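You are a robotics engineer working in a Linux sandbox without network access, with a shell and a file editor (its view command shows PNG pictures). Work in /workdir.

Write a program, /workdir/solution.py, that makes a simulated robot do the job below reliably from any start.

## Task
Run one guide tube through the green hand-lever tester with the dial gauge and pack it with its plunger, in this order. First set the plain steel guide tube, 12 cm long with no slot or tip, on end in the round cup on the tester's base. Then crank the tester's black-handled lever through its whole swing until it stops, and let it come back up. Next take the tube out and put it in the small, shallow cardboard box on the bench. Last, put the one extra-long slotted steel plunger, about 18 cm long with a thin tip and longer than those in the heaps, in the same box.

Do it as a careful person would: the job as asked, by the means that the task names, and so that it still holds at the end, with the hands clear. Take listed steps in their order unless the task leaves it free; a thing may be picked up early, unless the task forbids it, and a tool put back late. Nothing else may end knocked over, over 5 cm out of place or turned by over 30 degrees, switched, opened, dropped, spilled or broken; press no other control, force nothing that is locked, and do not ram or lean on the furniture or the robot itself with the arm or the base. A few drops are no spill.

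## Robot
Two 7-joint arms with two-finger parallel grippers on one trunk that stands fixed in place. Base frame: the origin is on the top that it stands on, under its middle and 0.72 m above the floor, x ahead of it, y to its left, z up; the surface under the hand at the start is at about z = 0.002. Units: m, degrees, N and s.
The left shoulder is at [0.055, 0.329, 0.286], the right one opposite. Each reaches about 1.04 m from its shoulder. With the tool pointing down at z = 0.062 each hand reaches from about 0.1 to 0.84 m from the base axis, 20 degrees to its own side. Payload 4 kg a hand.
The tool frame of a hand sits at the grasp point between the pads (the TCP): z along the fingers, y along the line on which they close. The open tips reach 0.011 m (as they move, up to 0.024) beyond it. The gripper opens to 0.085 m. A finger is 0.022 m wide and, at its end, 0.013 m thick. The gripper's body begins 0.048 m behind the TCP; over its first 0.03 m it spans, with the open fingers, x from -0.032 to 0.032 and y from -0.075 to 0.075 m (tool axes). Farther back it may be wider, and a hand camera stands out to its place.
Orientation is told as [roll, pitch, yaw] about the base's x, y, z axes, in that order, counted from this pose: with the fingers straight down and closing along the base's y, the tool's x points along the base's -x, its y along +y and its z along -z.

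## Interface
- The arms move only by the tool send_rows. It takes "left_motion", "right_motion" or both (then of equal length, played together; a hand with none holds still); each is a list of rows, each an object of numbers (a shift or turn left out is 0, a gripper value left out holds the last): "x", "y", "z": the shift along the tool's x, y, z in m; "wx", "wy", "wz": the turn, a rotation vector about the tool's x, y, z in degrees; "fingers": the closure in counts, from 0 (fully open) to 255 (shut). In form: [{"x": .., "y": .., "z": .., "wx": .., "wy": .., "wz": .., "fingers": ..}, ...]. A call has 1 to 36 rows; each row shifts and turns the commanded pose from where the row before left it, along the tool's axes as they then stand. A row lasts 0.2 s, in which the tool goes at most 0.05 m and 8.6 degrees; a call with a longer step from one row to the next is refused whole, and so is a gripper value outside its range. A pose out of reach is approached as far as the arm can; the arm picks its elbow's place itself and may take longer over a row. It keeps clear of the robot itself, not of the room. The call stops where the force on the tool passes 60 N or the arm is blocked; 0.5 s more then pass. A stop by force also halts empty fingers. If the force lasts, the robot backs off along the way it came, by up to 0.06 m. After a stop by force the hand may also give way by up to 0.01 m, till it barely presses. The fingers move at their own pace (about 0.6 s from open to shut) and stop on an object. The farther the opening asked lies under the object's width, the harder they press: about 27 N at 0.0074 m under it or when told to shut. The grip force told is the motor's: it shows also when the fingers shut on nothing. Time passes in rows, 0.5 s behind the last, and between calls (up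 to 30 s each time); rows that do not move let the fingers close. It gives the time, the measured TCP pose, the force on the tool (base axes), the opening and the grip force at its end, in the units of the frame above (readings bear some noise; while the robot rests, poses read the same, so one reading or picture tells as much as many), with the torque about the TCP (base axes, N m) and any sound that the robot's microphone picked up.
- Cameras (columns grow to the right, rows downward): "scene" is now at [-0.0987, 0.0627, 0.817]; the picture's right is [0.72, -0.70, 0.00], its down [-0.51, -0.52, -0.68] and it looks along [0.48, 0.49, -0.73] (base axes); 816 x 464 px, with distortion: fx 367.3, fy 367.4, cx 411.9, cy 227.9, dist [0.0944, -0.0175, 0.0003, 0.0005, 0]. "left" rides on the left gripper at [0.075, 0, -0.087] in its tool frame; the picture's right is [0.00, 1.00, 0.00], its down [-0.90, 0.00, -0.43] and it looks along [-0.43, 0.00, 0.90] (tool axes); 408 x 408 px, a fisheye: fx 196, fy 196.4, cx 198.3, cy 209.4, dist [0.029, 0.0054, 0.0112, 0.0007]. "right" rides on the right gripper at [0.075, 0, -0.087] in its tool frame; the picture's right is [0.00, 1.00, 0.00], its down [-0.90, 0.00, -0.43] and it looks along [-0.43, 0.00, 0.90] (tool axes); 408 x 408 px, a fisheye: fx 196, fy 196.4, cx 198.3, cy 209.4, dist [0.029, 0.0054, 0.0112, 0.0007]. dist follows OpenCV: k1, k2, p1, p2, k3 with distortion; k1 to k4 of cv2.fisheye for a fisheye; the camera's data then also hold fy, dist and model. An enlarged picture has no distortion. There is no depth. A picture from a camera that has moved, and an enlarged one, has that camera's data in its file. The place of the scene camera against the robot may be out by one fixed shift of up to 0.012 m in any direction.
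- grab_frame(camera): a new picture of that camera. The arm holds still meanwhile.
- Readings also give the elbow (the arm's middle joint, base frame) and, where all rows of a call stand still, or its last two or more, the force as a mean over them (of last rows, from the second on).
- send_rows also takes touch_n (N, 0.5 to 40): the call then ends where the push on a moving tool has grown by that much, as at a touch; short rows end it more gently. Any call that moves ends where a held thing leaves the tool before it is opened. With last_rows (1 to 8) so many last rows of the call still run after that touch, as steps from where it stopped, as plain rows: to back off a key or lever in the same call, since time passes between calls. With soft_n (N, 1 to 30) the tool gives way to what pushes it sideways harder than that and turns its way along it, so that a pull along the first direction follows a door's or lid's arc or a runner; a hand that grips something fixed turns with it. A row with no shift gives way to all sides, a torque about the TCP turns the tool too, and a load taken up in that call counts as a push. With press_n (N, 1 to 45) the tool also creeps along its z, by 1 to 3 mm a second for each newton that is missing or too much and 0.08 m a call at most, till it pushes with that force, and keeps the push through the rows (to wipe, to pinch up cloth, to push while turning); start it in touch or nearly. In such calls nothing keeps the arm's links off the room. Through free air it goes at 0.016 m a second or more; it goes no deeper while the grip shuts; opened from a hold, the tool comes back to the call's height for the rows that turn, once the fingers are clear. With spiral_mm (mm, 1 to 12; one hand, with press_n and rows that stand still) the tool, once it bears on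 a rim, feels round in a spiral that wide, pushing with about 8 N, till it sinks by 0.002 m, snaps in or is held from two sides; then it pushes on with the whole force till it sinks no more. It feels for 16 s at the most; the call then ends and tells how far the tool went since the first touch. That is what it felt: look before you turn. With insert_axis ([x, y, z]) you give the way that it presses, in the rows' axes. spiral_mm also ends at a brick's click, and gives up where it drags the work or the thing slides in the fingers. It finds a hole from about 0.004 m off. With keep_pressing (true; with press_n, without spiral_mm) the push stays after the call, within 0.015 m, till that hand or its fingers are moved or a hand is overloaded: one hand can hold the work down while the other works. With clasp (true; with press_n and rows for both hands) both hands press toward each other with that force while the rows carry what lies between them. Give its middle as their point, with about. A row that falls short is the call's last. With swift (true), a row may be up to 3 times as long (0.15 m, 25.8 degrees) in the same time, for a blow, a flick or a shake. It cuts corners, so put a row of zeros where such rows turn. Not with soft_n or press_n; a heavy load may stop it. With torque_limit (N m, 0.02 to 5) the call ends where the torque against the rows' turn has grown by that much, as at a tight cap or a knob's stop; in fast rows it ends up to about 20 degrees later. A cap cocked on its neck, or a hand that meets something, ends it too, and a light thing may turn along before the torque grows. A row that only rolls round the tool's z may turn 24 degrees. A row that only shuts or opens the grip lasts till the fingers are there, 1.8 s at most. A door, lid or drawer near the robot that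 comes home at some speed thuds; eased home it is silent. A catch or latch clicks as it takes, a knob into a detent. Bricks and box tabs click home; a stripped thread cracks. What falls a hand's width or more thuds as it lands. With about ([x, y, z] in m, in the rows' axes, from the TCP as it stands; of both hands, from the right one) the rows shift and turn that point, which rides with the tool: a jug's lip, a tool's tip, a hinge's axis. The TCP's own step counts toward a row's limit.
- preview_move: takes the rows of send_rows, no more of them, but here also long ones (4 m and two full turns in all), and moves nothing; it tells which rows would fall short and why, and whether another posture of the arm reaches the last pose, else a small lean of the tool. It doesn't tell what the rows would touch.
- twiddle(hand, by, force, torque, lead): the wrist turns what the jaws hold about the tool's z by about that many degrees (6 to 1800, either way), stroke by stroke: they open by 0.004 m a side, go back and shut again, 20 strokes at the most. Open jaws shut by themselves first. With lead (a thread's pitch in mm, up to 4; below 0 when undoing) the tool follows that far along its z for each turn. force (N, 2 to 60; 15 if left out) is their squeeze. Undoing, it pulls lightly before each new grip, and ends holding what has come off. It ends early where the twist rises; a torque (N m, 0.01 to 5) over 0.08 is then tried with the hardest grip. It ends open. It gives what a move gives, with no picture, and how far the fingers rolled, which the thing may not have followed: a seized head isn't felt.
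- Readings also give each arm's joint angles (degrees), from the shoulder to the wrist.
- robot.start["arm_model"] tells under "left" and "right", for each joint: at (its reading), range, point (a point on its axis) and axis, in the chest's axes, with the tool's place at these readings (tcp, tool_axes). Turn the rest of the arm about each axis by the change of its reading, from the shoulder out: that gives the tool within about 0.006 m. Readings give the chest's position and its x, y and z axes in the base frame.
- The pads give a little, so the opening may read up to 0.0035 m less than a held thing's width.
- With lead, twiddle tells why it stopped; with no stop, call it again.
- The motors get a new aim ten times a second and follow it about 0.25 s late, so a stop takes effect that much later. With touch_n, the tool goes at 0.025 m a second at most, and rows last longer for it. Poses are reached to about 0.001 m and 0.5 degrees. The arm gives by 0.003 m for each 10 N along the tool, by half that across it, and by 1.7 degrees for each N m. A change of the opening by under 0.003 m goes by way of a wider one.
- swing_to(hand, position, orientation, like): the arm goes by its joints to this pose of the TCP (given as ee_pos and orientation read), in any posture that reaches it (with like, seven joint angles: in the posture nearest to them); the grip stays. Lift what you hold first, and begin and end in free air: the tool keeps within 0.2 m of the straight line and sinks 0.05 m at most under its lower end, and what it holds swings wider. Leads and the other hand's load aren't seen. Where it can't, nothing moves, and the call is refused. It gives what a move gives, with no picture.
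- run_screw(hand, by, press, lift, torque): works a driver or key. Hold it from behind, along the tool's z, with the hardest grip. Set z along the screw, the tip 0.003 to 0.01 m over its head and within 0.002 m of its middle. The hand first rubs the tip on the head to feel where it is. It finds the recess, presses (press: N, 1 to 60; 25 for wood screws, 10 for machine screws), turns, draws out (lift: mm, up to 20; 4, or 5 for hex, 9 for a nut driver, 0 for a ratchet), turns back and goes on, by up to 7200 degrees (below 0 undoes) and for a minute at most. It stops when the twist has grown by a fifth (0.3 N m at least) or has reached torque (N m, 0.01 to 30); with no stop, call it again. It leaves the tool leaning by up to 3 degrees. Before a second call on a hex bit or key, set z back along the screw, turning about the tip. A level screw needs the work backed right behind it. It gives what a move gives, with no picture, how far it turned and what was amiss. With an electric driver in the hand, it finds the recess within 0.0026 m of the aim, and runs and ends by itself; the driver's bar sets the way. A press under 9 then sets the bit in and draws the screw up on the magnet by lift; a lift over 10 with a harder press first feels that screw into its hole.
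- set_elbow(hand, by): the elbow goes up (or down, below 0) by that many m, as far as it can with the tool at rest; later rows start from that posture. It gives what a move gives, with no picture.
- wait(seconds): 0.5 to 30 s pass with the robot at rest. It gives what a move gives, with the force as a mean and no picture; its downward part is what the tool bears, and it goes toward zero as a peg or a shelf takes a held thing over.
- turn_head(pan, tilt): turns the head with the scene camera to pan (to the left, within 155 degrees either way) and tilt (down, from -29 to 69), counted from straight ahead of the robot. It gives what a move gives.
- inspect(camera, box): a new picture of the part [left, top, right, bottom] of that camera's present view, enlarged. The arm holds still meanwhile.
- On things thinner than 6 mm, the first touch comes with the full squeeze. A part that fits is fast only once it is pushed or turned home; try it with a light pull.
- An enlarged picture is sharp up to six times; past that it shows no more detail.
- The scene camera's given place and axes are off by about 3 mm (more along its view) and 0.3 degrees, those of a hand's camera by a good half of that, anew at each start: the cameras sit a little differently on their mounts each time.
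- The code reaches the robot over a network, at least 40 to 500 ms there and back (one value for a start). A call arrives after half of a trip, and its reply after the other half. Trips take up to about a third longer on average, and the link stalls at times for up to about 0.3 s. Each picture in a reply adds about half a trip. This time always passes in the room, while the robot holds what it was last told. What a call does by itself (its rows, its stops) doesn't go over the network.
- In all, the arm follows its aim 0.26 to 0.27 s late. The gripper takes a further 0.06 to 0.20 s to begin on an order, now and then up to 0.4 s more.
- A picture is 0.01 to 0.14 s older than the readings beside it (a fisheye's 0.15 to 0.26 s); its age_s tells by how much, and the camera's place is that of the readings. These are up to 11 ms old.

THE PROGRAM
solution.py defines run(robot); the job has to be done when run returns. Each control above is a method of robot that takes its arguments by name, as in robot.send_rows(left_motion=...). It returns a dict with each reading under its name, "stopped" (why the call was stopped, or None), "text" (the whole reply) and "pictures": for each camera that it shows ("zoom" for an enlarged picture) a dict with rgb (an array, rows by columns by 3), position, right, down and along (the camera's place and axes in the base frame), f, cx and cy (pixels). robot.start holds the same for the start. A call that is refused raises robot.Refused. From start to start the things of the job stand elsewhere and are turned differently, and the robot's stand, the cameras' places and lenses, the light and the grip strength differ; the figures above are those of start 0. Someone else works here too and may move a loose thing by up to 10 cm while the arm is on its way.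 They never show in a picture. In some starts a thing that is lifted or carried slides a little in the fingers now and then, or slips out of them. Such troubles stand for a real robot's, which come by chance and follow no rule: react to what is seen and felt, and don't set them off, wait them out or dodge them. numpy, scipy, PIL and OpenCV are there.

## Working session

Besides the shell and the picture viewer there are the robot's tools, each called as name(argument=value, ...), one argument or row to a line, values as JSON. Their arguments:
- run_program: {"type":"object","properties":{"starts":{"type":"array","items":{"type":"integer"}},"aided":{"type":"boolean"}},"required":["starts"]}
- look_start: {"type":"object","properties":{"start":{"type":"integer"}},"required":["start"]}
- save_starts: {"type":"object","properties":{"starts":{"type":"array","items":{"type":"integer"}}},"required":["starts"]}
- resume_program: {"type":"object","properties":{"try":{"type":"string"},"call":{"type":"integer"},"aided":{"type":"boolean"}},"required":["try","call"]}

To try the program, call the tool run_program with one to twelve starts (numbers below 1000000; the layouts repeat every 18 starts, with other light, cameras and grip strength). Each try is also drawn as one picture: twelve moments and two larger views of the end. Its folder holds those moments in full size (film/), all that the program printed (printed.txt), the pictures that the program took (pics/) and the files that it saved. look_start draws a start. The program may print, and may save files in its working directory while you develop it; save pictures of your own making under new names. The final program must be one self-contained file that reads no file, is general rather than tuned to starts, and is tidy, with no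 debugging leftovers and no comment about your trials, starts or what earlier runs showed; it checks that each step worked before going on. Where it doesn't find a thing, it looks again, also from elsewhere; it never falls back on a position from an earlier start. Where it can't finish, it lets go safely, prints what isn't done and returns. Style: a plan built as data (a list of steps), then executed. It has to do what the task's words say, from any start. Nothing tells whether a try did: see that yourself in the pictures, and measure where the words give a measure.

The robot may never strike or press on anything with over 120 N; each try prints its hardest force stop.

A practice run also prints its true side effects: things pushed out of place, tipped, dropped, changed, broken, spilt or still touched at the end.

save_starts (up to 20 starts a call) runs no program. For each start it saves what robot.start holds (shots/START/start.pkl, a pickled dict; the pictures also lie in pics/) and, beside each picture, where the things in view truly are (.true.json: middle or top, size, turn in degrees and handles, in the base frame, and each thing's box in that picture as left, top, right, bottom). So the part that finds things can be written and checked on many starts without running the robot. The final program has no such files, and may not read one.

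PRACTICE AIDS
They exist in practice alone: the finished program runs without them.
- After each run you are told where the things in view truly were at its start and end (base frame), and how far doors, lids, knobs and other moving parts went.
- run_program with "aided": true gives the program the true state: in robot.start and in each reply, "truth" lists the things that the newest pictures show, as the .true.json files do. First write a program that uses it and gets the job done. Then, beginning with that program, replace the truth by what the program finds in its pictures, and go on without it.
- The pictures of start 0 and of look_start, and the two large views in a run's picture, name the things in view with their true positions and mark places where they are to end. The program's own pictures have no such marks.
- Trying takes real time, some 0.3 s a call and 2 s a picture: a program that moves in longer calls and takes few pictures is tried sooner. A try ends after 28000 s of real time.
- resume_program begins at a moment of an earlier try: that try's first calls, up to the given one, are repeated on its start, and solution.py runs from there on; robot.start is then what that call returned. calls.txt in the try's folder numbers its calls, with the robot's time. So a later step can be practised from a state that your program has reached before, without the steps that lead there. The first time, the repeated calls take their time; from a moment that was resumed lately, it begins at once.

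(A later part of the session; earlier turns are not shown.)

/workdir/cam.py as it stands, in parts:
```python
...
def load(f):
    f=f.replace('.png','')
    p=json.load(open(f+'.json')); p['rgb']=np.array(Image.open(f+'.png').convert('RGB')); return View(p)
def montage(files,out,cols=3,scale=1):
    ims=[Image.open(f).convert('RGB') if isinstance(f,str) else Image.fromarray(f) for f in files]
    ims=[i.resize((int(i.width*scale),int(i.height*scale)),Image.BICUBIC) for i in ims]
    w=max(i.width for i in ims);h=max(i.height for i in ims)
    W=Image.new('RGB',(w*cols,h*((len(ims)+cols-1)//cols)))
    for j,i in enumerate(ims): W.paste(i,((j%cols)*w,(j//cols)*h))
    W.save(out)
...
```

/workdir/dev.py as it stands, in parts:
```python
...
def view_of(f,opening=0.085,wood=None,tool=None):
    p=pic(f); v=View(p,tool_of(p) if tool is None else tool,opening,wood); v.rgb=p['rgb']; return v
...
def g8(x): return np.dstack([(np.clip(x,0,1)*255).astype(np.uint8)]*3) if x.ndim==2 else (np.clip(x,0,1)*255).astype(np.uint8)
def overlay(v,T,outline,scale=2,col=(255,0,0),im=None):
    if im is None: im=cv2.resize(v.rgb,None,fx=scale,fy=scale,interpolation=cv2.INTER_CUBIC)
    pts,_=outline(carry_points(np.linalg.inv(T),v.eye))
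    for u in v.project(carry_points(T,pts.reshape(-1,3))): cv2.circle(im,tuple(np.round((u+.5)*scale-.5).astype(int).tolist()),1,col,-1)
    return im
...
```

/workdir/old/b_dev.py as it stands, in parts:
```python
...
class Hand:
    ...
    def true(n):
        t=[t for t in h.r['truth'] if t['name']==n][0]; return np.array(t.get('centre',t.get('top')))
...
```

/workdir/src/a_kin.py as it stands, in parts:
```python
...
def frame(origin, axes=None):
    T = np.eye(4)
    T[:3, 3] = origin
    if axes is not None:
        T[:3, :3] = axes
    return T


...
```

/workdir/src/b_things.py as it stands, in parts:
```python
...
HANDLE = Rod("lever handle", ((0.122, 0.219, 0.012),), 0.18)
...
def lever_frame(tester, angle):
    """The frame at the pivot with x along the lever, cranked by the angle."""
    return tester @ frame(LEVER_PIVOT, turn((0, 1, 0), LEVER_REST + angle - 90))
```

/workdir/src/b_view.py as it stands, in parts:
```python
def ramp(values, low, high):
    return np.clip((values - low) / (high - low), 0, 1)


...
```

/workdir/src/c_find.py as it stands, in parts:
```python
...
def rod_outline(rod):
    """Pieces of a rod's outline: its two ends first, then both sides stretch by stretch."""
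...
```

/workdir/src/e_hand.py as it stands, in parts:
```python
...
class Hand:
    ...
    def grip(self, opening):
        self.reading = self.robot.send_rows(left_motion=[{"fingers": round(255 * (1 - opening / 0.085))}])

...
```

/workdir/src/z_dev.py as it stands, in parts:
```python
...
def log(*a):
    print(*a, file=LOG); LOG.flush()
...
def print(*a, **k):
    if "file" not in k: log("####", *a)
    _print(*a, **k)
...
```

```bash
cd /workdir; head -125 runs/009_start0/log.txt | cut -c1-190 | sed 's/send_rows/rows/; s/  */ /g'
```

```text
 0 start t0.0 [0.3739, 0.3353, 0.3904] [0.0, -0.1, 0.0] w 0.0854 F [-0.3, 0.7, -1.1] q [-106 -13 -85 90 -13 91 -160] 
 TRUE guide tube ([0.291, 0.21, 0.007], 90.0, 90) in tool [ 0.0836 -0.1253 0.3833]
 TRUE tester's cup ([0.31, 0.535, 0.039], 90.0, None) in tool [0.0645 0.1997 0.3513]
 TRUE pack box ([0.559, 0.35, 0.004], -112.0, None) in tool [-0.1844 0.0147 0.3867]
 TRUE long plunger ([0.18, 0.243, 0.01], -90.0, 90) in tool [ 0.1946 -0.0923 0.3801]
 > search ([0.3052 0.5349 0.0000 b6.0 p0.0] 0.73981017) 1.7s
 > fit ([0.3088 0.5338 0.0000 b0.6 p0.0] [0.6, 0.313, 0.46, 0.759]) 0.0s
 > search ([0.4352 0.2899 0.0000 b90.0 p0.0] 0.6250826) 0.4s
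 > fit ([0.4352 0.2891 0.0000 b90.3 p0.0] [0.298, 0.506, 0.701, 0.345]) 0.0s
 > search ([0.5602 0.3549 0.0000 b66.0 p0.0] 0.7839012) 0.4s
 > fit ([0.5594 0.3476 0.0000 b67.6 p0.0] [0.724, 0.26, 0.44, 0.519]) 0.0s
 > search ([0.1832 0.2399 0.0000 b90.0 p0.0] 0.5903274) 3.0s
 > fit ([0.1819 0.2407 0.0100 b90.3 p0.0] [0.331, 0.204, 0.388, 0.451, 0.344, 0.467, 0.387, 0.491, 0.404, 0.433, 0.274, 0.272, 0.255, 0.247]) 0.1s
 > search ([0.2912 0.2099 0.0000 b0.0 p0.0] 0.6481465) 0.7s
 > fit ([0.2922 0.2088 0.0070 b0.6 p0.0] [0.404, 0.378, 0.532, 0.515, 0.512, 0.509, 0.515, 0.502, 0.502, 0.478]) 0.1s
 > spot_rod guide tube [0.2922 0.2088 0.0070 b0.6 p0.0] 3.8s
 1 swing_to t11.8 [0.5795, 0.3682, 0.6411] [53.1, -42.1, -105.6] w 0.0854 F [-0.1, 0.0, 0.1] q [-68 16 -49 63 -44 77 -74] 
 2 swing_to t15.5 [0.5166, 0.3778, 0.2311] [11.0, -19.9, -151.0] w 0.0854 F [-0.3, 0.2, 0.1] q [-20 36 -7 75 -12 86 -14] 
 3 swing_to t17.8 [0.4256, 0.416, 0.1561] [-5.9, -38.3, 174.9] w 0.0854 F [-0.1, -0.6, 0.5] q [ 4 46 14 81 5 90 15] 
 4 swing_to t20.0 [0.3882, 0.4561, 0.2161] [0.4, -70.0, 135.3] w 0.0854 F [-0.3, -0.4, -1.1] q [28 55 36 87 21 95 45] 
 5 rows t20.8 [0.3881, 0.456, 0.2158] [0.4, -70.0, 135.4] w 0.0854 F [-0.9, 1.0, -0.5] q [28 55 36 87 21 95 45] 
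 6 inspect
 > fit ([0.3068 0.5388 -0.0026 b0.6 p0.0] [0.43, 0.316, 0.038, 0.34, 0.6, 0.624, 0.517, 0.463]) 0.0s
 7 grab_frame
 > fit ([0.3071 0.5403 -0.0020 b0.4 p0.0] [0.285, 0.2, 0.224, 0.306]) 0.0s
#### Done: find the tester and its cup
 8 swing_to t23.5 [0.3195, 0.3594, 0.1754] [26.2, -14.7, 106.8] w 0.0854 F [-0.1, 0.1, -0.6] q [ 14 27 20 109 -1 75 76] 
 9 swing_to t25.8 [0.2921, 0.2524, 0.2147] [0.2, 16.9, 90.2] w 0.0854 F [-0.2, 0.3, 0.7] q [ 6 -2 9 130 -20 54 105] 
 10 rows t26.6 [0.2923, 0.2526, 0.2146] [0.2, 16.9, 90.3] w 0.0854 F [0.3, 0.0, 1.2] q [ 6 -2 9 130 -20 54 105] 
 11 grab_frame
 > search ([0.1812 0.2418 0.0000 b90.0 p0.0] 0.62655157) 2.0s
 > fit ([0.1803 0.2418 0.0100 b89.3 p0.0] [0.34, 0.292, 0.219, 0.455, 0.278, 0.389, 0.377, 0.342, 0.427, 0.241, 0.459, 0.464, 0.088, 0.476]) 0.1s
 > search ([0.2922 0.2118 0.0000 b0.0 p0.0] 0.6509277) 0.5s
 > fit ([0.2908 0.2106 0.0070 b0.4 p0.0] [0.421, 0.379, 0.53, 0.482, 0.512, 0.464, 0.517, 0.464, 0.526, 0.418]) 0.1s
 > spot_rod guide tube [0.2908 0.2106 0.0070 b0.4 p0.0] 2.6s
 > choose_grip guide tube ([0.0069 0.0000 0.0280 b0.0 p30.0] [[0.291, 0.211, 0.077, 180.354, 0.0], [0.291, 0.211, 0.027, 180.354, 0.0], [0.291, 0.211, 0.007, 180.354, 0.0]] [-0.007, 0.6
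 12 swing_to t32.8 [0.3104, 0.2109, 0.0974] [-0.3, 30.0, 0.1] w 0.0854 F [-0.5, -0.2, -0.2] q [ -1 39 -25 110 5 62 154] 
 13 rows t34.0 [0.3104, 0.2109, 0.0974] [-0.3, 30.0, 0.2] w 0.0606 F [0.2, -0.3, 0.7] q [ -1 39 -25 110 5 62 154] 
 14 grab_frame
 > search ([0.1798 0.2406 0.0000 b90.0 p0.0] 0.6715246) 1.8s
 > fit ([0.1820 0.2418 0.0100 b90.8 p0.0] [0.356, 0.221, 0.47, 0.012, 0.512, 0.025, 0.476, 0.012, 0.425, 0.02, 0.43, 0.353, 0.479, 0.473]) 0.1s
 > search ([0.2908 0.2106 0.0000 b0.0 p0.0] 0.6629167) 0.4s
 > fit ([0.2918 0.2095 0.0070 b0.1 p0.0] [0.406, 0.395, 0.403, 0.426, 0.409, 0.405, 0.426, 0.381, 0.444, 0.364]) 0.1s
 > spot_rod guide tube [0.2918 0.2095 0.0070 b0.1 p0.0] 2.3s
 15 rows t37.6 [0.3104, 0.2109, 0.0974] [-0.3, 29.9, 0.2] w 0.0343 F [0.4, -0.1, 0.7] q [ -1 39 -25 110 5 62 154] 
 16 rows t41.2 [0.3123, 0.2097, 0.0486] [0.2, 30.3, 0.4] w 0.0343 F [-0.1, -0.3, 0.5] q [ 0 46 -24 110 7 56 153] 
 17 rows t44.0 [0.3116, 0.2092, 0.0276] [0.2, 29.6, -0.1] w 0.0343 F [-0.2, 0.2, 0.6] q [ 1 48 -23 111 8 52 152] 
 18 rows t45.1 [0.3117, 0.2091, 0.0276] [0.2, 29.7, -0.1] w 0.0143 F [0.5, -0.4, -0.2] q [ 1 48 -23 111 8 52 152] 
 TRUE guide tube ([0.291, 0.209, 0.007], 90.0, 90) in tool [ 0.0078 -0.0002 0.0281]
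 19 rows t47.7 [0.3125, 0.2103, 0.0987] [0.1, 30.1, -0.1] w 0.0143 F [-0.8, 0.4, -0.7] q [ -2 40 -27 109 6 63 153] 
 TRUE guide tube ([0.292, 0.21, 0.078], 89.0, 90) in tool [ 0.0074 -0.0004 0.0282]
 20 rows t53.4 [0.3597, 0.4, 0.1402] [-0.1, -19.3, 74.5] w 0.0143 F [0.3, -0.2, -0.1] q [ 10 14 5 133 33 34 73] 
 TRUE guide tube ([0.36, 0.402, 0.111], -136.0, 139) in tool [0.0078 0.0003 0.0282]
 21 rows t57.6 [0.3841, 0.4618, 0.1579] [0.6, -59.9, 135.5] w 0.0143 F [0.7, -0.1, -0.7] q [18 51 21 92 22 86 35] 
 TRUE guide tube ([0.369, 0.476, 0.137], -68.0, 179) in tool [0.0077 0.0002 0.0284]
 > bring_over ([[0.371, 0.476, 0.14, -44.365, -90.0], [0.307, 0.539, 0.14, -44.365, -90.0], [0.307, 0.539, 0.098, -44.365, -90.0]] False) 1.3s
 22 rows t60.5 [0.3223, 0.5243, 0.1605] [-0.3, -59.9, 135.9] w 0.0143 F [0.2, 0.3, -0.4] q [ 15 46 24 106 28 75 34] 
 TRUE guide tube ([0.308, 0.539, 0.14], -68.0, 180) in tool [ 0.0075 -0.0005 0.028 ]
 HOLD guide tube [0.0069 0.0000 0.0280 b0.0 p30.0]
 23 inspect
 24 inspect
 25 inspect
 26 rows t63.6 [0.3227, 0.5245, 0.129] [-0.3, -59.9, 135.9] w 0.0143 F [-0.7, 0.4, -0.3] q [ 14 50 23 106 28 71 32] 
 TRUE guide tube ([0.308, 0.539, 0.108], -68.0, 180) in tool [ 0.0078 -0. 0.0284]
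 27 rows t66.8 [0.3208, 0.5237, 0.1186] [-0.4, -60.0, 136.0] w 0.0143 F [-0.4, 0.4, 1.4] q [ 15 51 24 106 27 70 32] stopped in row 13 (left hand): the force on the tool changed by 
 TRUE guide tube ([0.306, 0.538, 0.098], -68.0, 180) in tool [0.0076 0.0002 0.0281]
 > lower 0.001 0.0s
 28 rows t68.0 [0.3207, 0.5237, 0.1186] [-0.4, -60.0, 136.0] w 0.0223 F [0.3, 0.2, -1.2] q [ 15 51 24 106 27 70 32] 
 29 rows t69.0 [0.3208, 0.5236, 0.1186] [-0.4, -60.0, 136.0] w 0.0505 F [0.5, -0.3, -0.9] q [ 15 51 24 106 27 70 32] 
 30 rows t72.6 [0.3874, 0.4609, 0.1598] [0.5, -60.2, 135.1] w 0.0505 F [0.8, 0.4, -0.7] q [19 51 21 91 23 87 35] 
 31 swing_to t74.0 [0.3884, 0.4564, 0.2157] [0.3, -70.1, 135.1] w 0.0505 F [0.4, 0.5, 0.2] q [28 55 35 87 21 95 45] 
 32 rows t75.1 [0.3884, 0.4564, 0.2156] [0.3, -70.1, 135.1] w 0.0852 F [-0.4, -0.6, -0.2] q [28 55 35 87 21 95 45] 
 33 inspect
 > fit ([0.3067 0.5387 0.0993 b45.6 p-89.7] [0.675, -0.0, 0.855, 0.02, 0.837, 0.029, 0.818, 0.058, 0.023, -0.093]) 0.1s
 > standing_tube ([0.3067 0.5387 0.0993 b45.6 p-89.7] True) 0.1s
 fill (1.0 0.01588308 0.080910414)
#### Done: set the guide tube on end in the cup
 34 swing_to t80.5 [0.3718, 0.7047, 0.4231] [-26.9, 11.0, -142.9] w 0.0852 F [-0.1, -0.3, -0.6] q [-35 15 -2 75 28 82 -9] 
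 35 swing_to t84.3 [0.2283, 0.609, 0.8451] [75.5, 66.8, -4.3] w 0.0852 F [-0.7, -0.2, 0.6] q [-104 -24 -48 62 38 71 -64] 
 36 swing_to t86.7 [0.2629, 0.5016, 0.5392] [15.3, 68.0, -60.5] w 0.0852 F [0.9, -0.2, 0.1] q [-97 -45 -57 102 24 72 -72] 
 37 rows t87.7 [0.2629, 0.5017, 0.5393] [14.0, 67.8, -61.7] w 0.0704 F [0.1, -0.1, -1.1] q [-97 -45 -57 101 24 72 -72] 
 38 inspect
 > fit ([0.2655 0.5814 0.3248 b-179.6 p84.4] [0.317, -0.0, 0.288, 0.003, 0.333, 0.006, 0.298, 0.015]) 0.0s
 > handle_is_up True 0.1s
 39 rows t92.9 [0.2436, 0.5835, 0.5069] [15.2, 67.9, -60.6] w 0.0704 F [0.7, -1.1, -0.3] q [-103 -40 -56 111 29 56 -76] 
 40 rows t94.3 [0.2452, 0.5838, 0.5072] [15.2, 68.0, -60.8] w 0.0232 F [2.5, 0.1, 0.8] q [-103 -40 -56 111 29 56 -76] 
 41 rows t99.5 [0.4252, 0.5839, 0.4091] [-94.6, 29.3, -157.5] w 0.0236 F [8.6, -1.3, 6.8] q [-141 -63 -104 93 37 69 -46] 
 TRUE lever 69.8
 42 rows t104.2 [0.4363, 0.5841, 0.3799] [-98.2, 19.9, -159.1] w 0.0235 F [0.2, -0.7, 3.2] q [-142 -68 -108 94 38 69 -43] stopped in row 19 (left hand): the force on the tool ch
 TRUE lever 79.8
 43 rows t109.6 [0.2648, 0.5841, 0.5074] [-0.9, 70.4, -76.2] w 0.0235 F [-1.5, -0.8, 4.4] q [-107 -40 -63 109 30 58 -74] 
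 TRUE lever 6.2
 44 rows t112.4 [0.2466, 0.5841, 0.5064] [14.0, 68.2, -61.8] w 0.0235 F [-1.9, 2.2, 2.5] q [-103 -40 -56 111 29 56 -76] 
 TRUE lever 0.4
 45 rows t113.7 [0.2472, 0.5833, 0.5067] [14.0, 68.1, -61.4] w 0.0706 F [0.4, -0.1, 0.0] q [-103 -40 -57 111 29 56 -76] 
 46 rows t116.1 [0.2665, 0.5021, 0.539] [14.0, 68.1, -61.4] w 0.0706 F [-0.1, -0.5, 0.0] q [-98 -45 -58 101 24 72 -72] 
 47 inspect
 > fit ([0.2655 0.5808 0.3256 b-179.6 p84.4] [0.292, -0.0, 0.26, 0.001, 0.307, 0.004, 0.244, 0.007]) 0.0s
 > handle_is_up True 0.1s
#### Done: crank the lever to its stop and let it come back up
 48 swing_to t121.7 [0.0106, 0.8331, 0.5552] [24.6, 40.8, -34.5] w 0.0706 F [0.2, -0.2, -1.3] q [-96 -2 -10 80 21 60 -55] 
 49 swing_to t124.5 [0.3983, 0.7107, 0.3722] [4.4, 30.3, -113.8] w 0.0706 F [0.4, 0.7, 0.3] q [-52 7 -8 95 10 48 -26] 
 50 swing_to t127.3 [0.5154, 0.348, 0.2145] [0.2, 17.0, 179.9] w 0.0706 F [-0.1, -0.1, 1.0] q [ -4 15 -1 110 -1 38 4] 
 51 rows t128.5 [0.5153, 0.3481, 0.2145] [0.2, 17.0, 179.9] w 0.0853 F [0.1, -0.4, 0.1] q [ -4 15 -1 110 -1 38 4] 
 52 grab_frame
 > search ([0.5594 0.3526 0.0000 b66.0 p0.0] 0.78047043) 0.3s
 > fit ([0.5583 0.3485 0.0000 b68.3 p0.0] [0.673, 0.144, 0.507, 0.365]) 0.0s
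 53 swing_to t130.7 [0.4714, 0.366, 0.1837] [-6.5, -3.4, 165.8] w 0.0853 F [0.8, -0.3, 0.4] q [ 6 23 8 103 5 56 13] 
 54 swing_to t133.4 [0.3882, 0.4565, 0.2158] [-0.2, -69.9, 135.7] w 0.0853 F [-0.2, 0.2, 0.7] q [28 55 35 87 21 95 44] 
 55 rows t134.2 [0.388, 0.4564, 0.2155] [-0.2, -69.9, 135.7] w 0.0853 F [0.0, 0.1, -0.2] q [28 55 35 87 21 95 44] 
 56 inspect
 > fit ([0.3066 0.5386 0.0992 b45.6 p-89.7] [0.581, 0.002, 0.75, 0.019, 0.826, 0.029, 0.814, 0.05, -0.026, -0.062]) 0.1s
 > standing_tube ([0.3066 0.5386 0.0992 b45.6 p-89.7] True) 0.1s
 fill (1.0 0.044187017 0.27211052)
 > choose_grip guide tube ([0.0075 0.0000 0.0196 b0.0 p20.0] [[0.371, 0.476, 0.141, -44.365, -90.0], [0.307, 0.539, 0.141, -44.365, -90.0], [0.307, 0.539, 0.099, -44.365, -90.0]] [0.472
 57 swing_to t136.0 [0.3818, 0.465, 0.1545] [-0.1, -70.0, 135.6] w 0.0853 F [0.2, -1.3, -0.5] q [27 61 35 89 18 88 42] 
 58 rows t137.4 [0.382, 0.4647, 0.1547] [-0.1, -69.9, 135.6] w 0.0337 F [0.2, 0.0, 0.1] q [27 61 35 89 18 88 42] 
 59 rows t142.6 [0.3181, 0.5271, 0.1555] [-0.1, -69.9, 135.6] w 0.0337 F [0.0, -0.1, 0.2] q [ 25 58 38 104 22 74 41] 
 60 rows t146.9 [0.3172, 0.5276, 0.1128] [-0.1, -69.9, 136.0] w 0.0337 F [-0.5, 0.4, 1.3] q [ 24 63 37 103 19 71 40] 
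 61 rows t148.1 [0.3172, 0.5276, 0.1128] [0.0, -70.4, 136.0] w 0.0148 F [-0.4, -1.1, 1.0] q [ 24 64 37 102 19 72 40] 
 TRUE guide tube ([0.306, 0.539, 0.098], -68.0, 180) in tool [ 0.0086 -0.0004 0.02 ]
 62 rows t151.9 [0.3828, 0.4647, 0.1554] [0.0, -69.7, 135.5] w 0.0148 F [-0.2, -0.3, -0.9] q [27 61 35 89 18 88 42] 
 TRUE guide tube ([0.372, 0.476, 0.14], -69.0, 179) in tool [ 0.009 -0.0005 0.02 ]
 63 rows t160.5 [0.553, 0.388, 0.1261] [0.2, 19.7, 56.4] w 0.014 F [-0.1, -0.1, 0.8] q [-18 46 -6 75 -10 74 141] 
 TRUE guide tube ([0.545, 0.375, 0.111], 146.0, 90) in tool [ 0.0093 -0.0006 0.0194]
```

View /workdir/runs/009_start0/film.png

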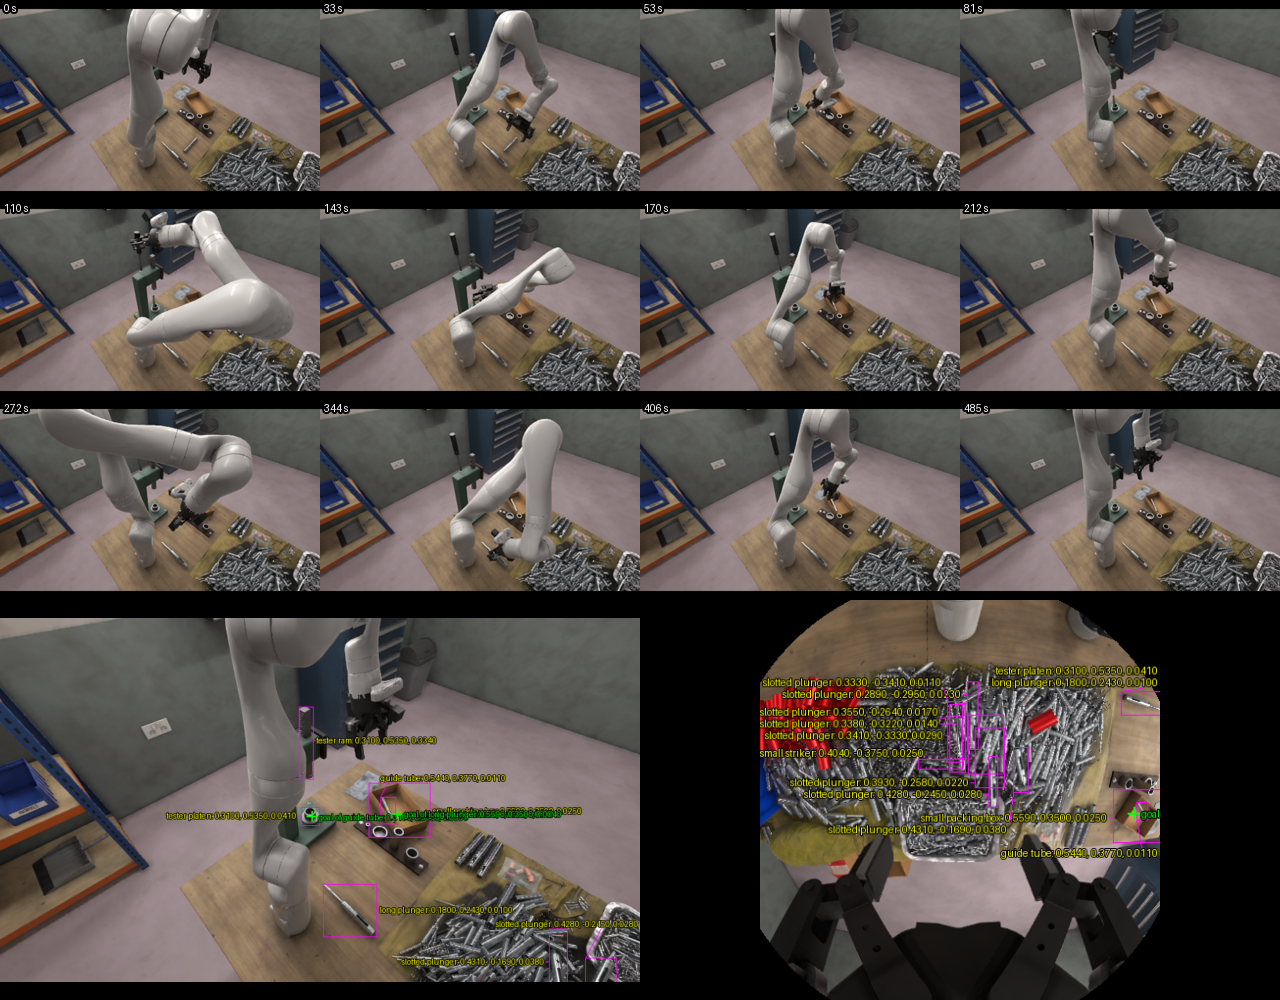

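```bash
cd /workdir; cat > lg.sh <<'EOF'
#!/bin/bash
# lg.sh run from to
awk -v a=$2 -v b=$3 '/^ *[0-9]+ [a-z]/{n=$1} n>=a&&n<=b' runs/$1/log.txt | sed 's/send_rows/rows/; s/  */ /g; s/ F \[[^]]*\]//; s/stopped in row/STOP/' | cut -c1-${4:-170}
EOF
chmod +x lg.sh; ./lg.sh 009_start0 63 90 | grep -v "^ *[0-9]* rows\|TRUE\|swing"; ./lg.sh 009_start4 5 7;  ./lg.sh 009_start4 34 42; ls runs/009_start0/pics | grep png | tr '\n' ' '; ls runs/009_start4/pics | grep png | tr '\n' ' '
```

```text
 > bring_over ([[0.544, 0.378, 0.111, 236.272, 0.0], [0.544, 0.378, 0.031, 236.272, 0.0], [0.544, 0.378, 0.011, 236.272, 0.0]] False) 2.0s
 64 grab_frame
 > search ([0.5533 0.3285 0.0000 b66.0 p0.0] 0.5316962) 0.3s
 > fit ([0.5588 0.3475 0.0000 b68.1 p0.0] [-0.0, 0.353, 0.512, 0.411]) 0.0s
 > bring_over ([[0.545, 0.377, 0.111, 236.065, 0.0], [0.545, 0.377, 0.031, 236.065, 0.0], [0.545, 0.377, 0.011, 236.065, 0.0]] True) 1.7s
 HOLD guide tube [0.0075 0.0000 0.0196 b0.0 p20.0]
 66 inspect
 67 inspect
 68 inspect
 > lower 0.019 0.0s
 74 grab_frame
 > search ([0.5588 0.3525 0.0000 b66.0 p0.0] 0.6415185) 0.3s
 > fit ([0.5603 0.3489 0.0000 b68.4 p0.0] [0.703, 0.106, 0.477, 0.374]) 0.0s
 75 grab_frame
 > search ([0.5363 0.3639 0.0000 b-125.0 p0.0] 0.5021947) 1.7s
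 > fit ([0.5248 0.3524 0.0140 b-122.8 p0.0] [0.288, -0.0, 0.6, 0.002, 0.591, 0.013, 0.568, 0.042, 0.558, 0.037, 0.025, 0.056, -0.0, -0.0]) 0.1s
 > search ([0.4673 0.4059 0.0000 b175.0 p0.0] 0.1118598) 0.4s
 > spot_rod guide tube None 2.2s
 > packed guide tube False 2.6s
#### put the guide tube in the box: the check failed
 79 grab_frame
 > search ([0.5603 0.3539 0.0000 b66.0 p0.0] 0.6472429) 0.3s
 > fit ([0.5600 0.3491 0.0000 b68.0 p0.0] [0.716, 0.083, 0.496, 0.353]) 0.0s
 83 inspect
 > fit ([0.3026 0.5345 0.0980 b-134.4 p-89.7] [0.047, 0.004, 0.029, 0.122, -0.004, 0.551, -0.004, 0.23, -0.021, -0.004]) 0.1s
 > standing_tube ([0.3026 0.5345 0.0980 b-134.4 p-89.7] True) 0.1s
 fill (0.68034995 0.3220519 0.48578358)
 > choose_grip guide tube ([0.0075 0.0000 0.0196 b0.0 p20.0] [[0.367, 0.472, 0.14, -44.365, -90.0], [0.303, 0.535, 0.14, -44.365, -90.0], [0.303, 0.535, 0.098, -44.365, -
#### put the guide tube in the box: the fingers missed the guide tube
 5 swing_to t18.0 [0.2993, 0.3382, 0.1788] [-6.0, -26.3, 128.4] w 0.0852 q [ 20 16 -2 123 21 63 18] 
 6 swing_to t20.4 [0.2996, 0.231, 0.2149] [-0.2, 17.2, 149.9] w 0.0852 q [ 16 -11 -2 138 -6 37 17] 
 7 rows t21.4 [0.2997, 0.231, 0.2148] [-0.2, 17.1, 149.9] w 0.0852 q [ 16 -11 -2 138 -6 37 17] 
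 34 rows t91.3 [0.2537, 0.5061, 0.5334] [15.2, 72.2, -105.4] w 0.0851 q [ 4 -38 -16 125 62 78 -89] 
 35 swing_to t92.5 [0.2537, 0.5061, 0.5334] [15.2, 72.2, -105.4] w 0.0851 q [ 4 -38 -16 125 62 78 -89] 
 36 rows t93.8 [0.2537, 0.5061, 0.5334] [15.2, 72.2, -105.4] w 0.0703 q [ 4 -38 -16 125 62 78 -89] 
 37 inspect
 > fit ([0.3200 0.5860 0.3194 b-179.9 p84.4] [0.403, -0.0, 0.161, 0.385, 0.257, 0.369, 0.384, 0.37]) 0.1s
 > handle_is_up False 0.1s
#### crank the lever to its stop and let it come back up: the lever's handle isn't where it should be
 38 rows t95.8 [0.2537, 0.5061, 0.5334] [15.2, 72.2, -105.4] w 0.0854 q [ 4 -38 -16 125 62 78 -89] 
 39 swing_to t97.0 [0.2537, 0.5061, 0.5334] [15.2, 72.2, -105.4] w 0.0854 q [ 4 -38 -16 125 62 78 -89] 
 40 rows t98.2 [0.2537, 0.5061, 0.5334] [15.2, 72.2, -105.4] w 0.0703 q [ 4 -38 -16 125 62 78 -89] 
 41 inspect
 > fit ([0.3200 0.5861 0.3194 b-179.9 p84.4] [0.39, -0.0, 0.14, 0.374, 0.231, 0.356, 0.36, 0.356]) 0.0s
 > handle_is_up False 0.1s
#### crank the lever to its stop and let it come back up: the lever's handle isn't where it should be
 42 rows t99.9 [0.2537, 0.5061, 0.5334] [15.2, 72.2, -105.4] w 0.0852 q [ 4 -38 -16 125 62 78 -89] 
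000_left.png 000_right.png 000_scene.png 008_zoom.png 009_left.png 014_left.png 018_left.png 031_zoom.png 032_zoom.png 033_zoom.png 043_zoom.png 050_zoom.png 063_zoom.png 069_left.png 074_zoom.png 085_left.png 087_zoom.png 088_zoom.png 089_zoom.png 096_left.png 097_left.png 102_left.png 106_zoom.png 120_left.png 124_zoom.png 129_left.png 135_left.png 138_left.png 144_left.png 148_left.png 151_left.png 157_left.png 163_left.png 166_left.png 170_left.png 176_left.png 182_left.png 186_left.png 190_left.png 195_zoom.png 207_left.png 211_zoom.png 215_left.png 220_left.png 223_left.png 229_left.png 232_left.png 236_left.png 000_left.png 000_right.png 000_scene.png 004_zoom.png 005_left.png 010_left.png 014_left.png 025_zoom.png 026_zoom.png 027_zoom.png 038_zoom.png 043_zoom.png 048_zoom.png 053_zoom.png 058_zoom.png 062_zoom.png 
```

```bash
cd /workdir; ./lg.sh 009_start0 69 73; ./lg.sh 009_start4 1 20 | grep -v "rows\|swing" | cut -c1-120; grep -n "def montage" -A8 cam.py; python3 -c "
from cam import *
a='runs/009_start0/pics/'; b='runs/009_start4/pics/'
fs=[a+'008_zoom',a+'043_zoom',a+'106_zoom',a+'050_zoom',b+'043_zoom',b+'004_zoom',a+'085_left',a+'097_left',a+'031_zoom',a+'032_zoom',a+'033_zoom',a+'087_zoom']
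ims=[np.array(Image.open(f+'.png').convert('RGB')) for f in fs]
Image.fromarray(np.vstack([np.hstack(ims[i:i+4]) for i in (0,4,8)])).save('/tmp/m.png')"
```

```text
 69 rows t168.9 [0.5504, 0.3891, 0.0456] [0.1, 20.2, 56.3] w 0.014 q [-18 53 -5 79 -10 64 144] STOP 20 (left hand): the force on the tool changed by as muc {'stopped in r
 TRUE guide tube ([0.542, 0.376, 0.03], 145.0, 89) in tool [ 0.0092 -0.0003 0.02 ]
 > lower 0.019 0.0s
 70 rows t170.3 [0.551, 0.3898, 0.0454] [0.1, 20.2, 56.3] w 0.0219 q [-18 53 -5 78 -10 64 144] 
 TRUE guide tube ([0.544, 0.377, 0.011], 147.0, 90) in tool [ 0.0018 -0.0013 0.0373]
 71 rows t173.1 [0.5522, 0.3872, 0.1259] [0.1, 20.2, 56.3] w 0.0219 q [-18 46 -6 75 -10 74 141] 
 72 swing_to t174.5 [0.5807, 0.3855, 0.215] [-0.2, 17.1, 60.0] w 0.0219 q [-15 42 -2 65 -11 85 135] 
 73 rows t175.8 [0.5808, 0.3851, 0.2148] [-0.2, 17.1, 60.0] w 0.0849 q [-15 42 -2 65 -11 85 135] 
 3 inspect
 > fit ([0.3598 0.5353 -0.0023 b0.0 p0.0] [0.754, 0.697, 0.797, 0.636, 1.13, 0.721, 1.101, 1.59]) 0.0s
 4 grab_frame
 > fit ([0.3608 0.5317 -0.0009 b0.1 p0.0] [0.601, 0.282, 0.063, 0.515]) 0.0s
#### Done: find the tester and its cup
 8 grab_frame
 > search ([0.2299 0.2418 0.0000 b90.0 p0.0] 0.61585784) 2.0s
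 > fit ([0.2307 0.2421 0.0100 b89.2 p0.0] [0.376, 0.291, 0.224, 0.4, 0.264, 0.427, 0.355, 0.326, 0.358, 0.255, 0.472, 0.
 > search ([0.3439 0.2088 0.0000 b0.0 p0.0] 0.63839924) 0.5s
 > fit ([0.3425 0.2094 0.0070 b0.2 p0.0] [0.422, 0.38, 0.486, 0.479, 0.462, 0.483, 0.459, 0.455, 0.443, 0.468]) 0.1s
 > spot_rod guide tube [0.3425 0.2094 0.0070 b0.2 p0.0] 2.7s
 > choose_grip guide tube ([0.0069 0.0000 0.0280 b0.0 p30.0] [[0.342, 0.209, 0.077, 180.182, 0.0], [0.342, 0.209, 0.027,
 11 grab_frame
 > search ([0.2255 0.2394 0.0000 b90.0 p0.0] 0.6501137) 1.7s
 > fit ([0.2284 0.2418 0.0100 b90.4 p0.0] [0.369, 0.321, 0.497, 0.009, 0.432, 0.019, 0.482, 0.025, 0.462, 0.014, 0.41, 0
 > search ([0.3395 0.2094 0.0000 b0.0 p0.0] 0.63947546) 0.4s
 > fit ([0.3398 0.2091 0.0070 b0.3 p0.0] [0.419, 0.406, 0.355, 0.411, 0.359, 0.36, 0.364, 0.335, 0.33, 0.413]) 0.1s
 > spot_rod guide tube [0.3398 0.2091 0.0070 b0.3 p0.0] 2.3s
 TRUE guide tube ([0.341, 0.209, 0.007], 90.0, 90) in tool [ 0.006 -0.0004 0.0278]
 TRUE guide tube ([0.34, 0.21, 0.078], 90.0, 90) in tool [ 0.0064 -0.0001 0.0276]
 TRUE guide tube ([0.384, 0.449, 0.141], -94.0, 179) in tool [0.0054 0. 0.028 ]
 > bring_over ([[0.383, 0.448, 0.14, -74.956, -90.0], [0.36, 0.535, 0.14, -74.956, -90.0], [0.36, 0.535, 0.098, -74.956,
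 TRUE guide tube ([0.358, 0.534, 0.14], -94.0, 179) in tool [0.0061 0.0002 0.0281]
 HOLD guide tube [0.0069 0.0000 0.0280 b0.0 p30.0]
 19 inspect
 20 inspect
43:def montage(files,out,cols=3,scale=1):
44-    ims=[Image.open(f).convert('RGB') if isinstance(f,str) else Image.fromarray(f) for f in files]
45-    ims=[i.resize((int(i.width*scale),int(i.height*scale)),Image.BICUBIC) for i in ims]
46-    w=max(i.width for i in ims);h=max(i.height for i in ims)
47-    W=Image.new('RGB',(w*cols,h*((len(ims)+cols-1)//cols)))
48-    for j,i in enumerate(ims): W.paste(i,((j%cols)*w,(j//cols)*h))
49-    W.save(out)
50-def rect(v,o,eu,ev,ur,vr,res,grid=0.02,lab=True):
51-    us=np.arange(ur[0],ur[1],res); vs=np.arange(vr[1],vr[0],-res)
```

View /tmp/m.png

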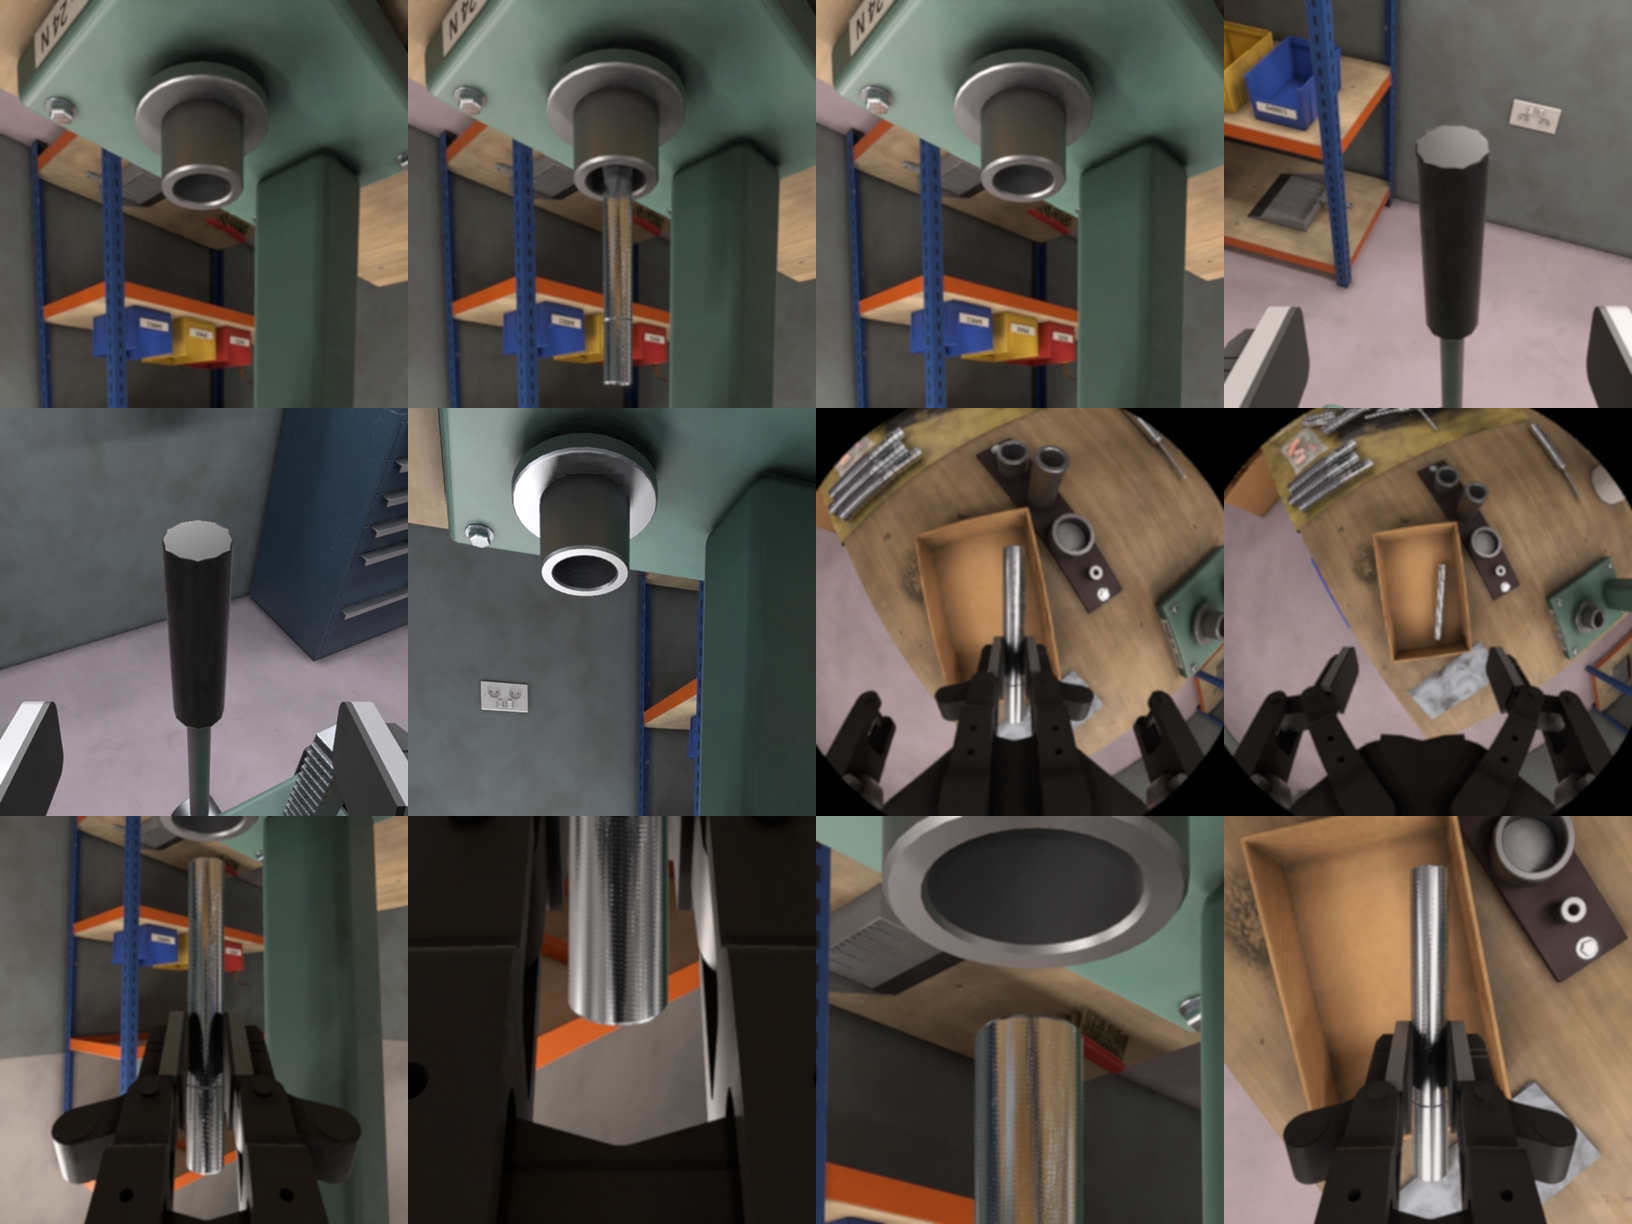

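```bash
cd /workdir; grep -E "^ 69 " runs/009_start0/log.txt | cut -c90-900; ls runs/009_start0/*.png; cat runs/009_start0/pics/106_zoom.json; cat runs/009_start0/pics/008_zoom.json; cat > t7.py <<'EOF'
from dev import *
ims=[]
for run,f,cup in (('009_start0','050_zoom',(.31,.535,0)),('009_start4','043_zoom',(.36,.535,0))):
    v0=view_of('runs/%s/pics/000_left'%run); v=view_of('runs/%s/pics/%s'%(run,f),0.07,v0.wood)
    ims.append(overlay(v,lever_frame(frame(cup),0),rod_outline(HANDLE),1))
    ims.append(g8(ramp(v.light,-.6,-1.6)*v.open))
for run,f,cup in (('009_start0','008_zoom',(.31,.535,0)),('009_start4','004_zoom',(.36,.535,0))):
    v0=view_of('runs/%s/pics/000_left'%run); v=view_of('runs/%s/pics/%s'%(run,f),0.07,v0.wood)
    ims.append(overlay(v,frame(cup),rim_outline,1))
ims+=sorted(glob.glob('runs/009_start0/change*'),key=lambda f:int(f.split('_')[-1][:-4]))[1:3]
montage(ims,'/tmp/m.png',4)
EOF
python3 t7.py
```

```text
 q [-18  53  -5  79 -10  64 144] stopped in row 20 (left hand): the force on the tool changed by as muc {'stopped in row 20 (left hand)': "the force on the tool changed by as much as was asked; the commanded pose now lies on the row's line, as far along as the tool got"}
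runs/009_start0/change_143.png
runs/009_start0/change_189.png
runs/009_start0/change_267.png
runs/009_start0/change_278.png
runs/009_start0/change_766.png
runs/009_start0/change_778.png
runs/009_start0/film.png
{"position": [0.4648, 0.3801, 0.1734], "right": [-0.6985, -0.7156, 0.0015], "down": [0.0684, -0.0646, 0.9956], "along": [-0.7124, 0.6955, 0.094], "f": 443.3, "cx": 212.7, "cy": 458.7, "age_s": 0.226}{"position": [0.4652, 0.3805, 0.174], "right": [-0.6966, -0.7174, 0.0011], "down": [0.069, -0.0654, 0.9955], "along": [-0.7141, 0.6935, 0.095], "f": 427.0, "cx": 207.8, "cy": 459.0, "age_s": 0.252}
```

View /tmp/m.png

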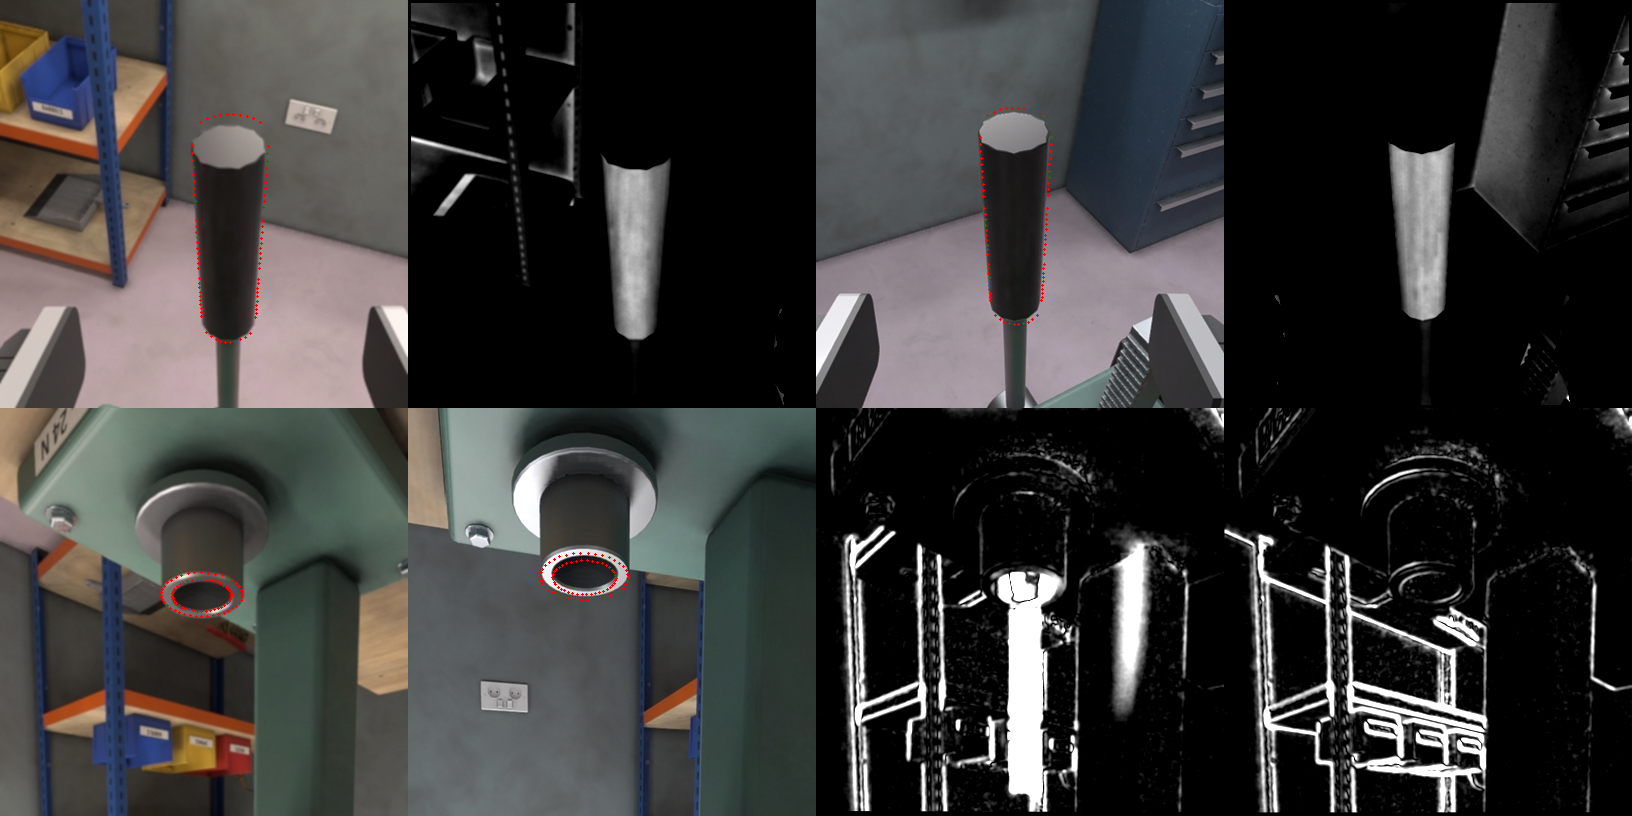

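```bash
cd /workdir; grep -E "^ (65|69|70) " runs/009_start0/log.txt | cut -c1-110; grep -n "" runs/009_start0/calls.txt | sed -n '69,71p' | cut -c1-600; python3 - <<'EOF'
import json
for t in json.load(open('shots/0/pics/000_left.true.json'))['things']:
    if 'box' in t['name']: print(t)
EOF
grep -l "small packing box" runs/006*/pics/*.json runs/009*/pics/*.json | head -3; ls old
```

```text
 65 send_rows t164.1 [0.5518, 0.3885, 0.1273] [-0.2, 20.2, 55.8] w 0.014 F [1.1, 0.2, -0.9] q [-18  46  -6  75
 69 send_rows t168.9 [0.5504, 0.3891, 0.0456] [0.1, 20.2, 56.3] w 0.014 F [0.3, 0.6, 0.1] q [-18  53  -5  79 -
 70 send_rows t170.3 [0.551, 0.3898, 0.0454] [0.1, 20.2, 56.3] w 0.0219 F [0.2, -1.1, -0.4] q [-18  53  -5  78
69:69 168.9 s send_rows
70:70 170.3 s send_rows
71:71 173.1 s send_rows
{'name': 'pack box', 'top': [0.559, 0.35, 0.004], 'size': [0.184, 0.114], 'yaw': -112.0}
b_dev.py
b_dev2.py
```

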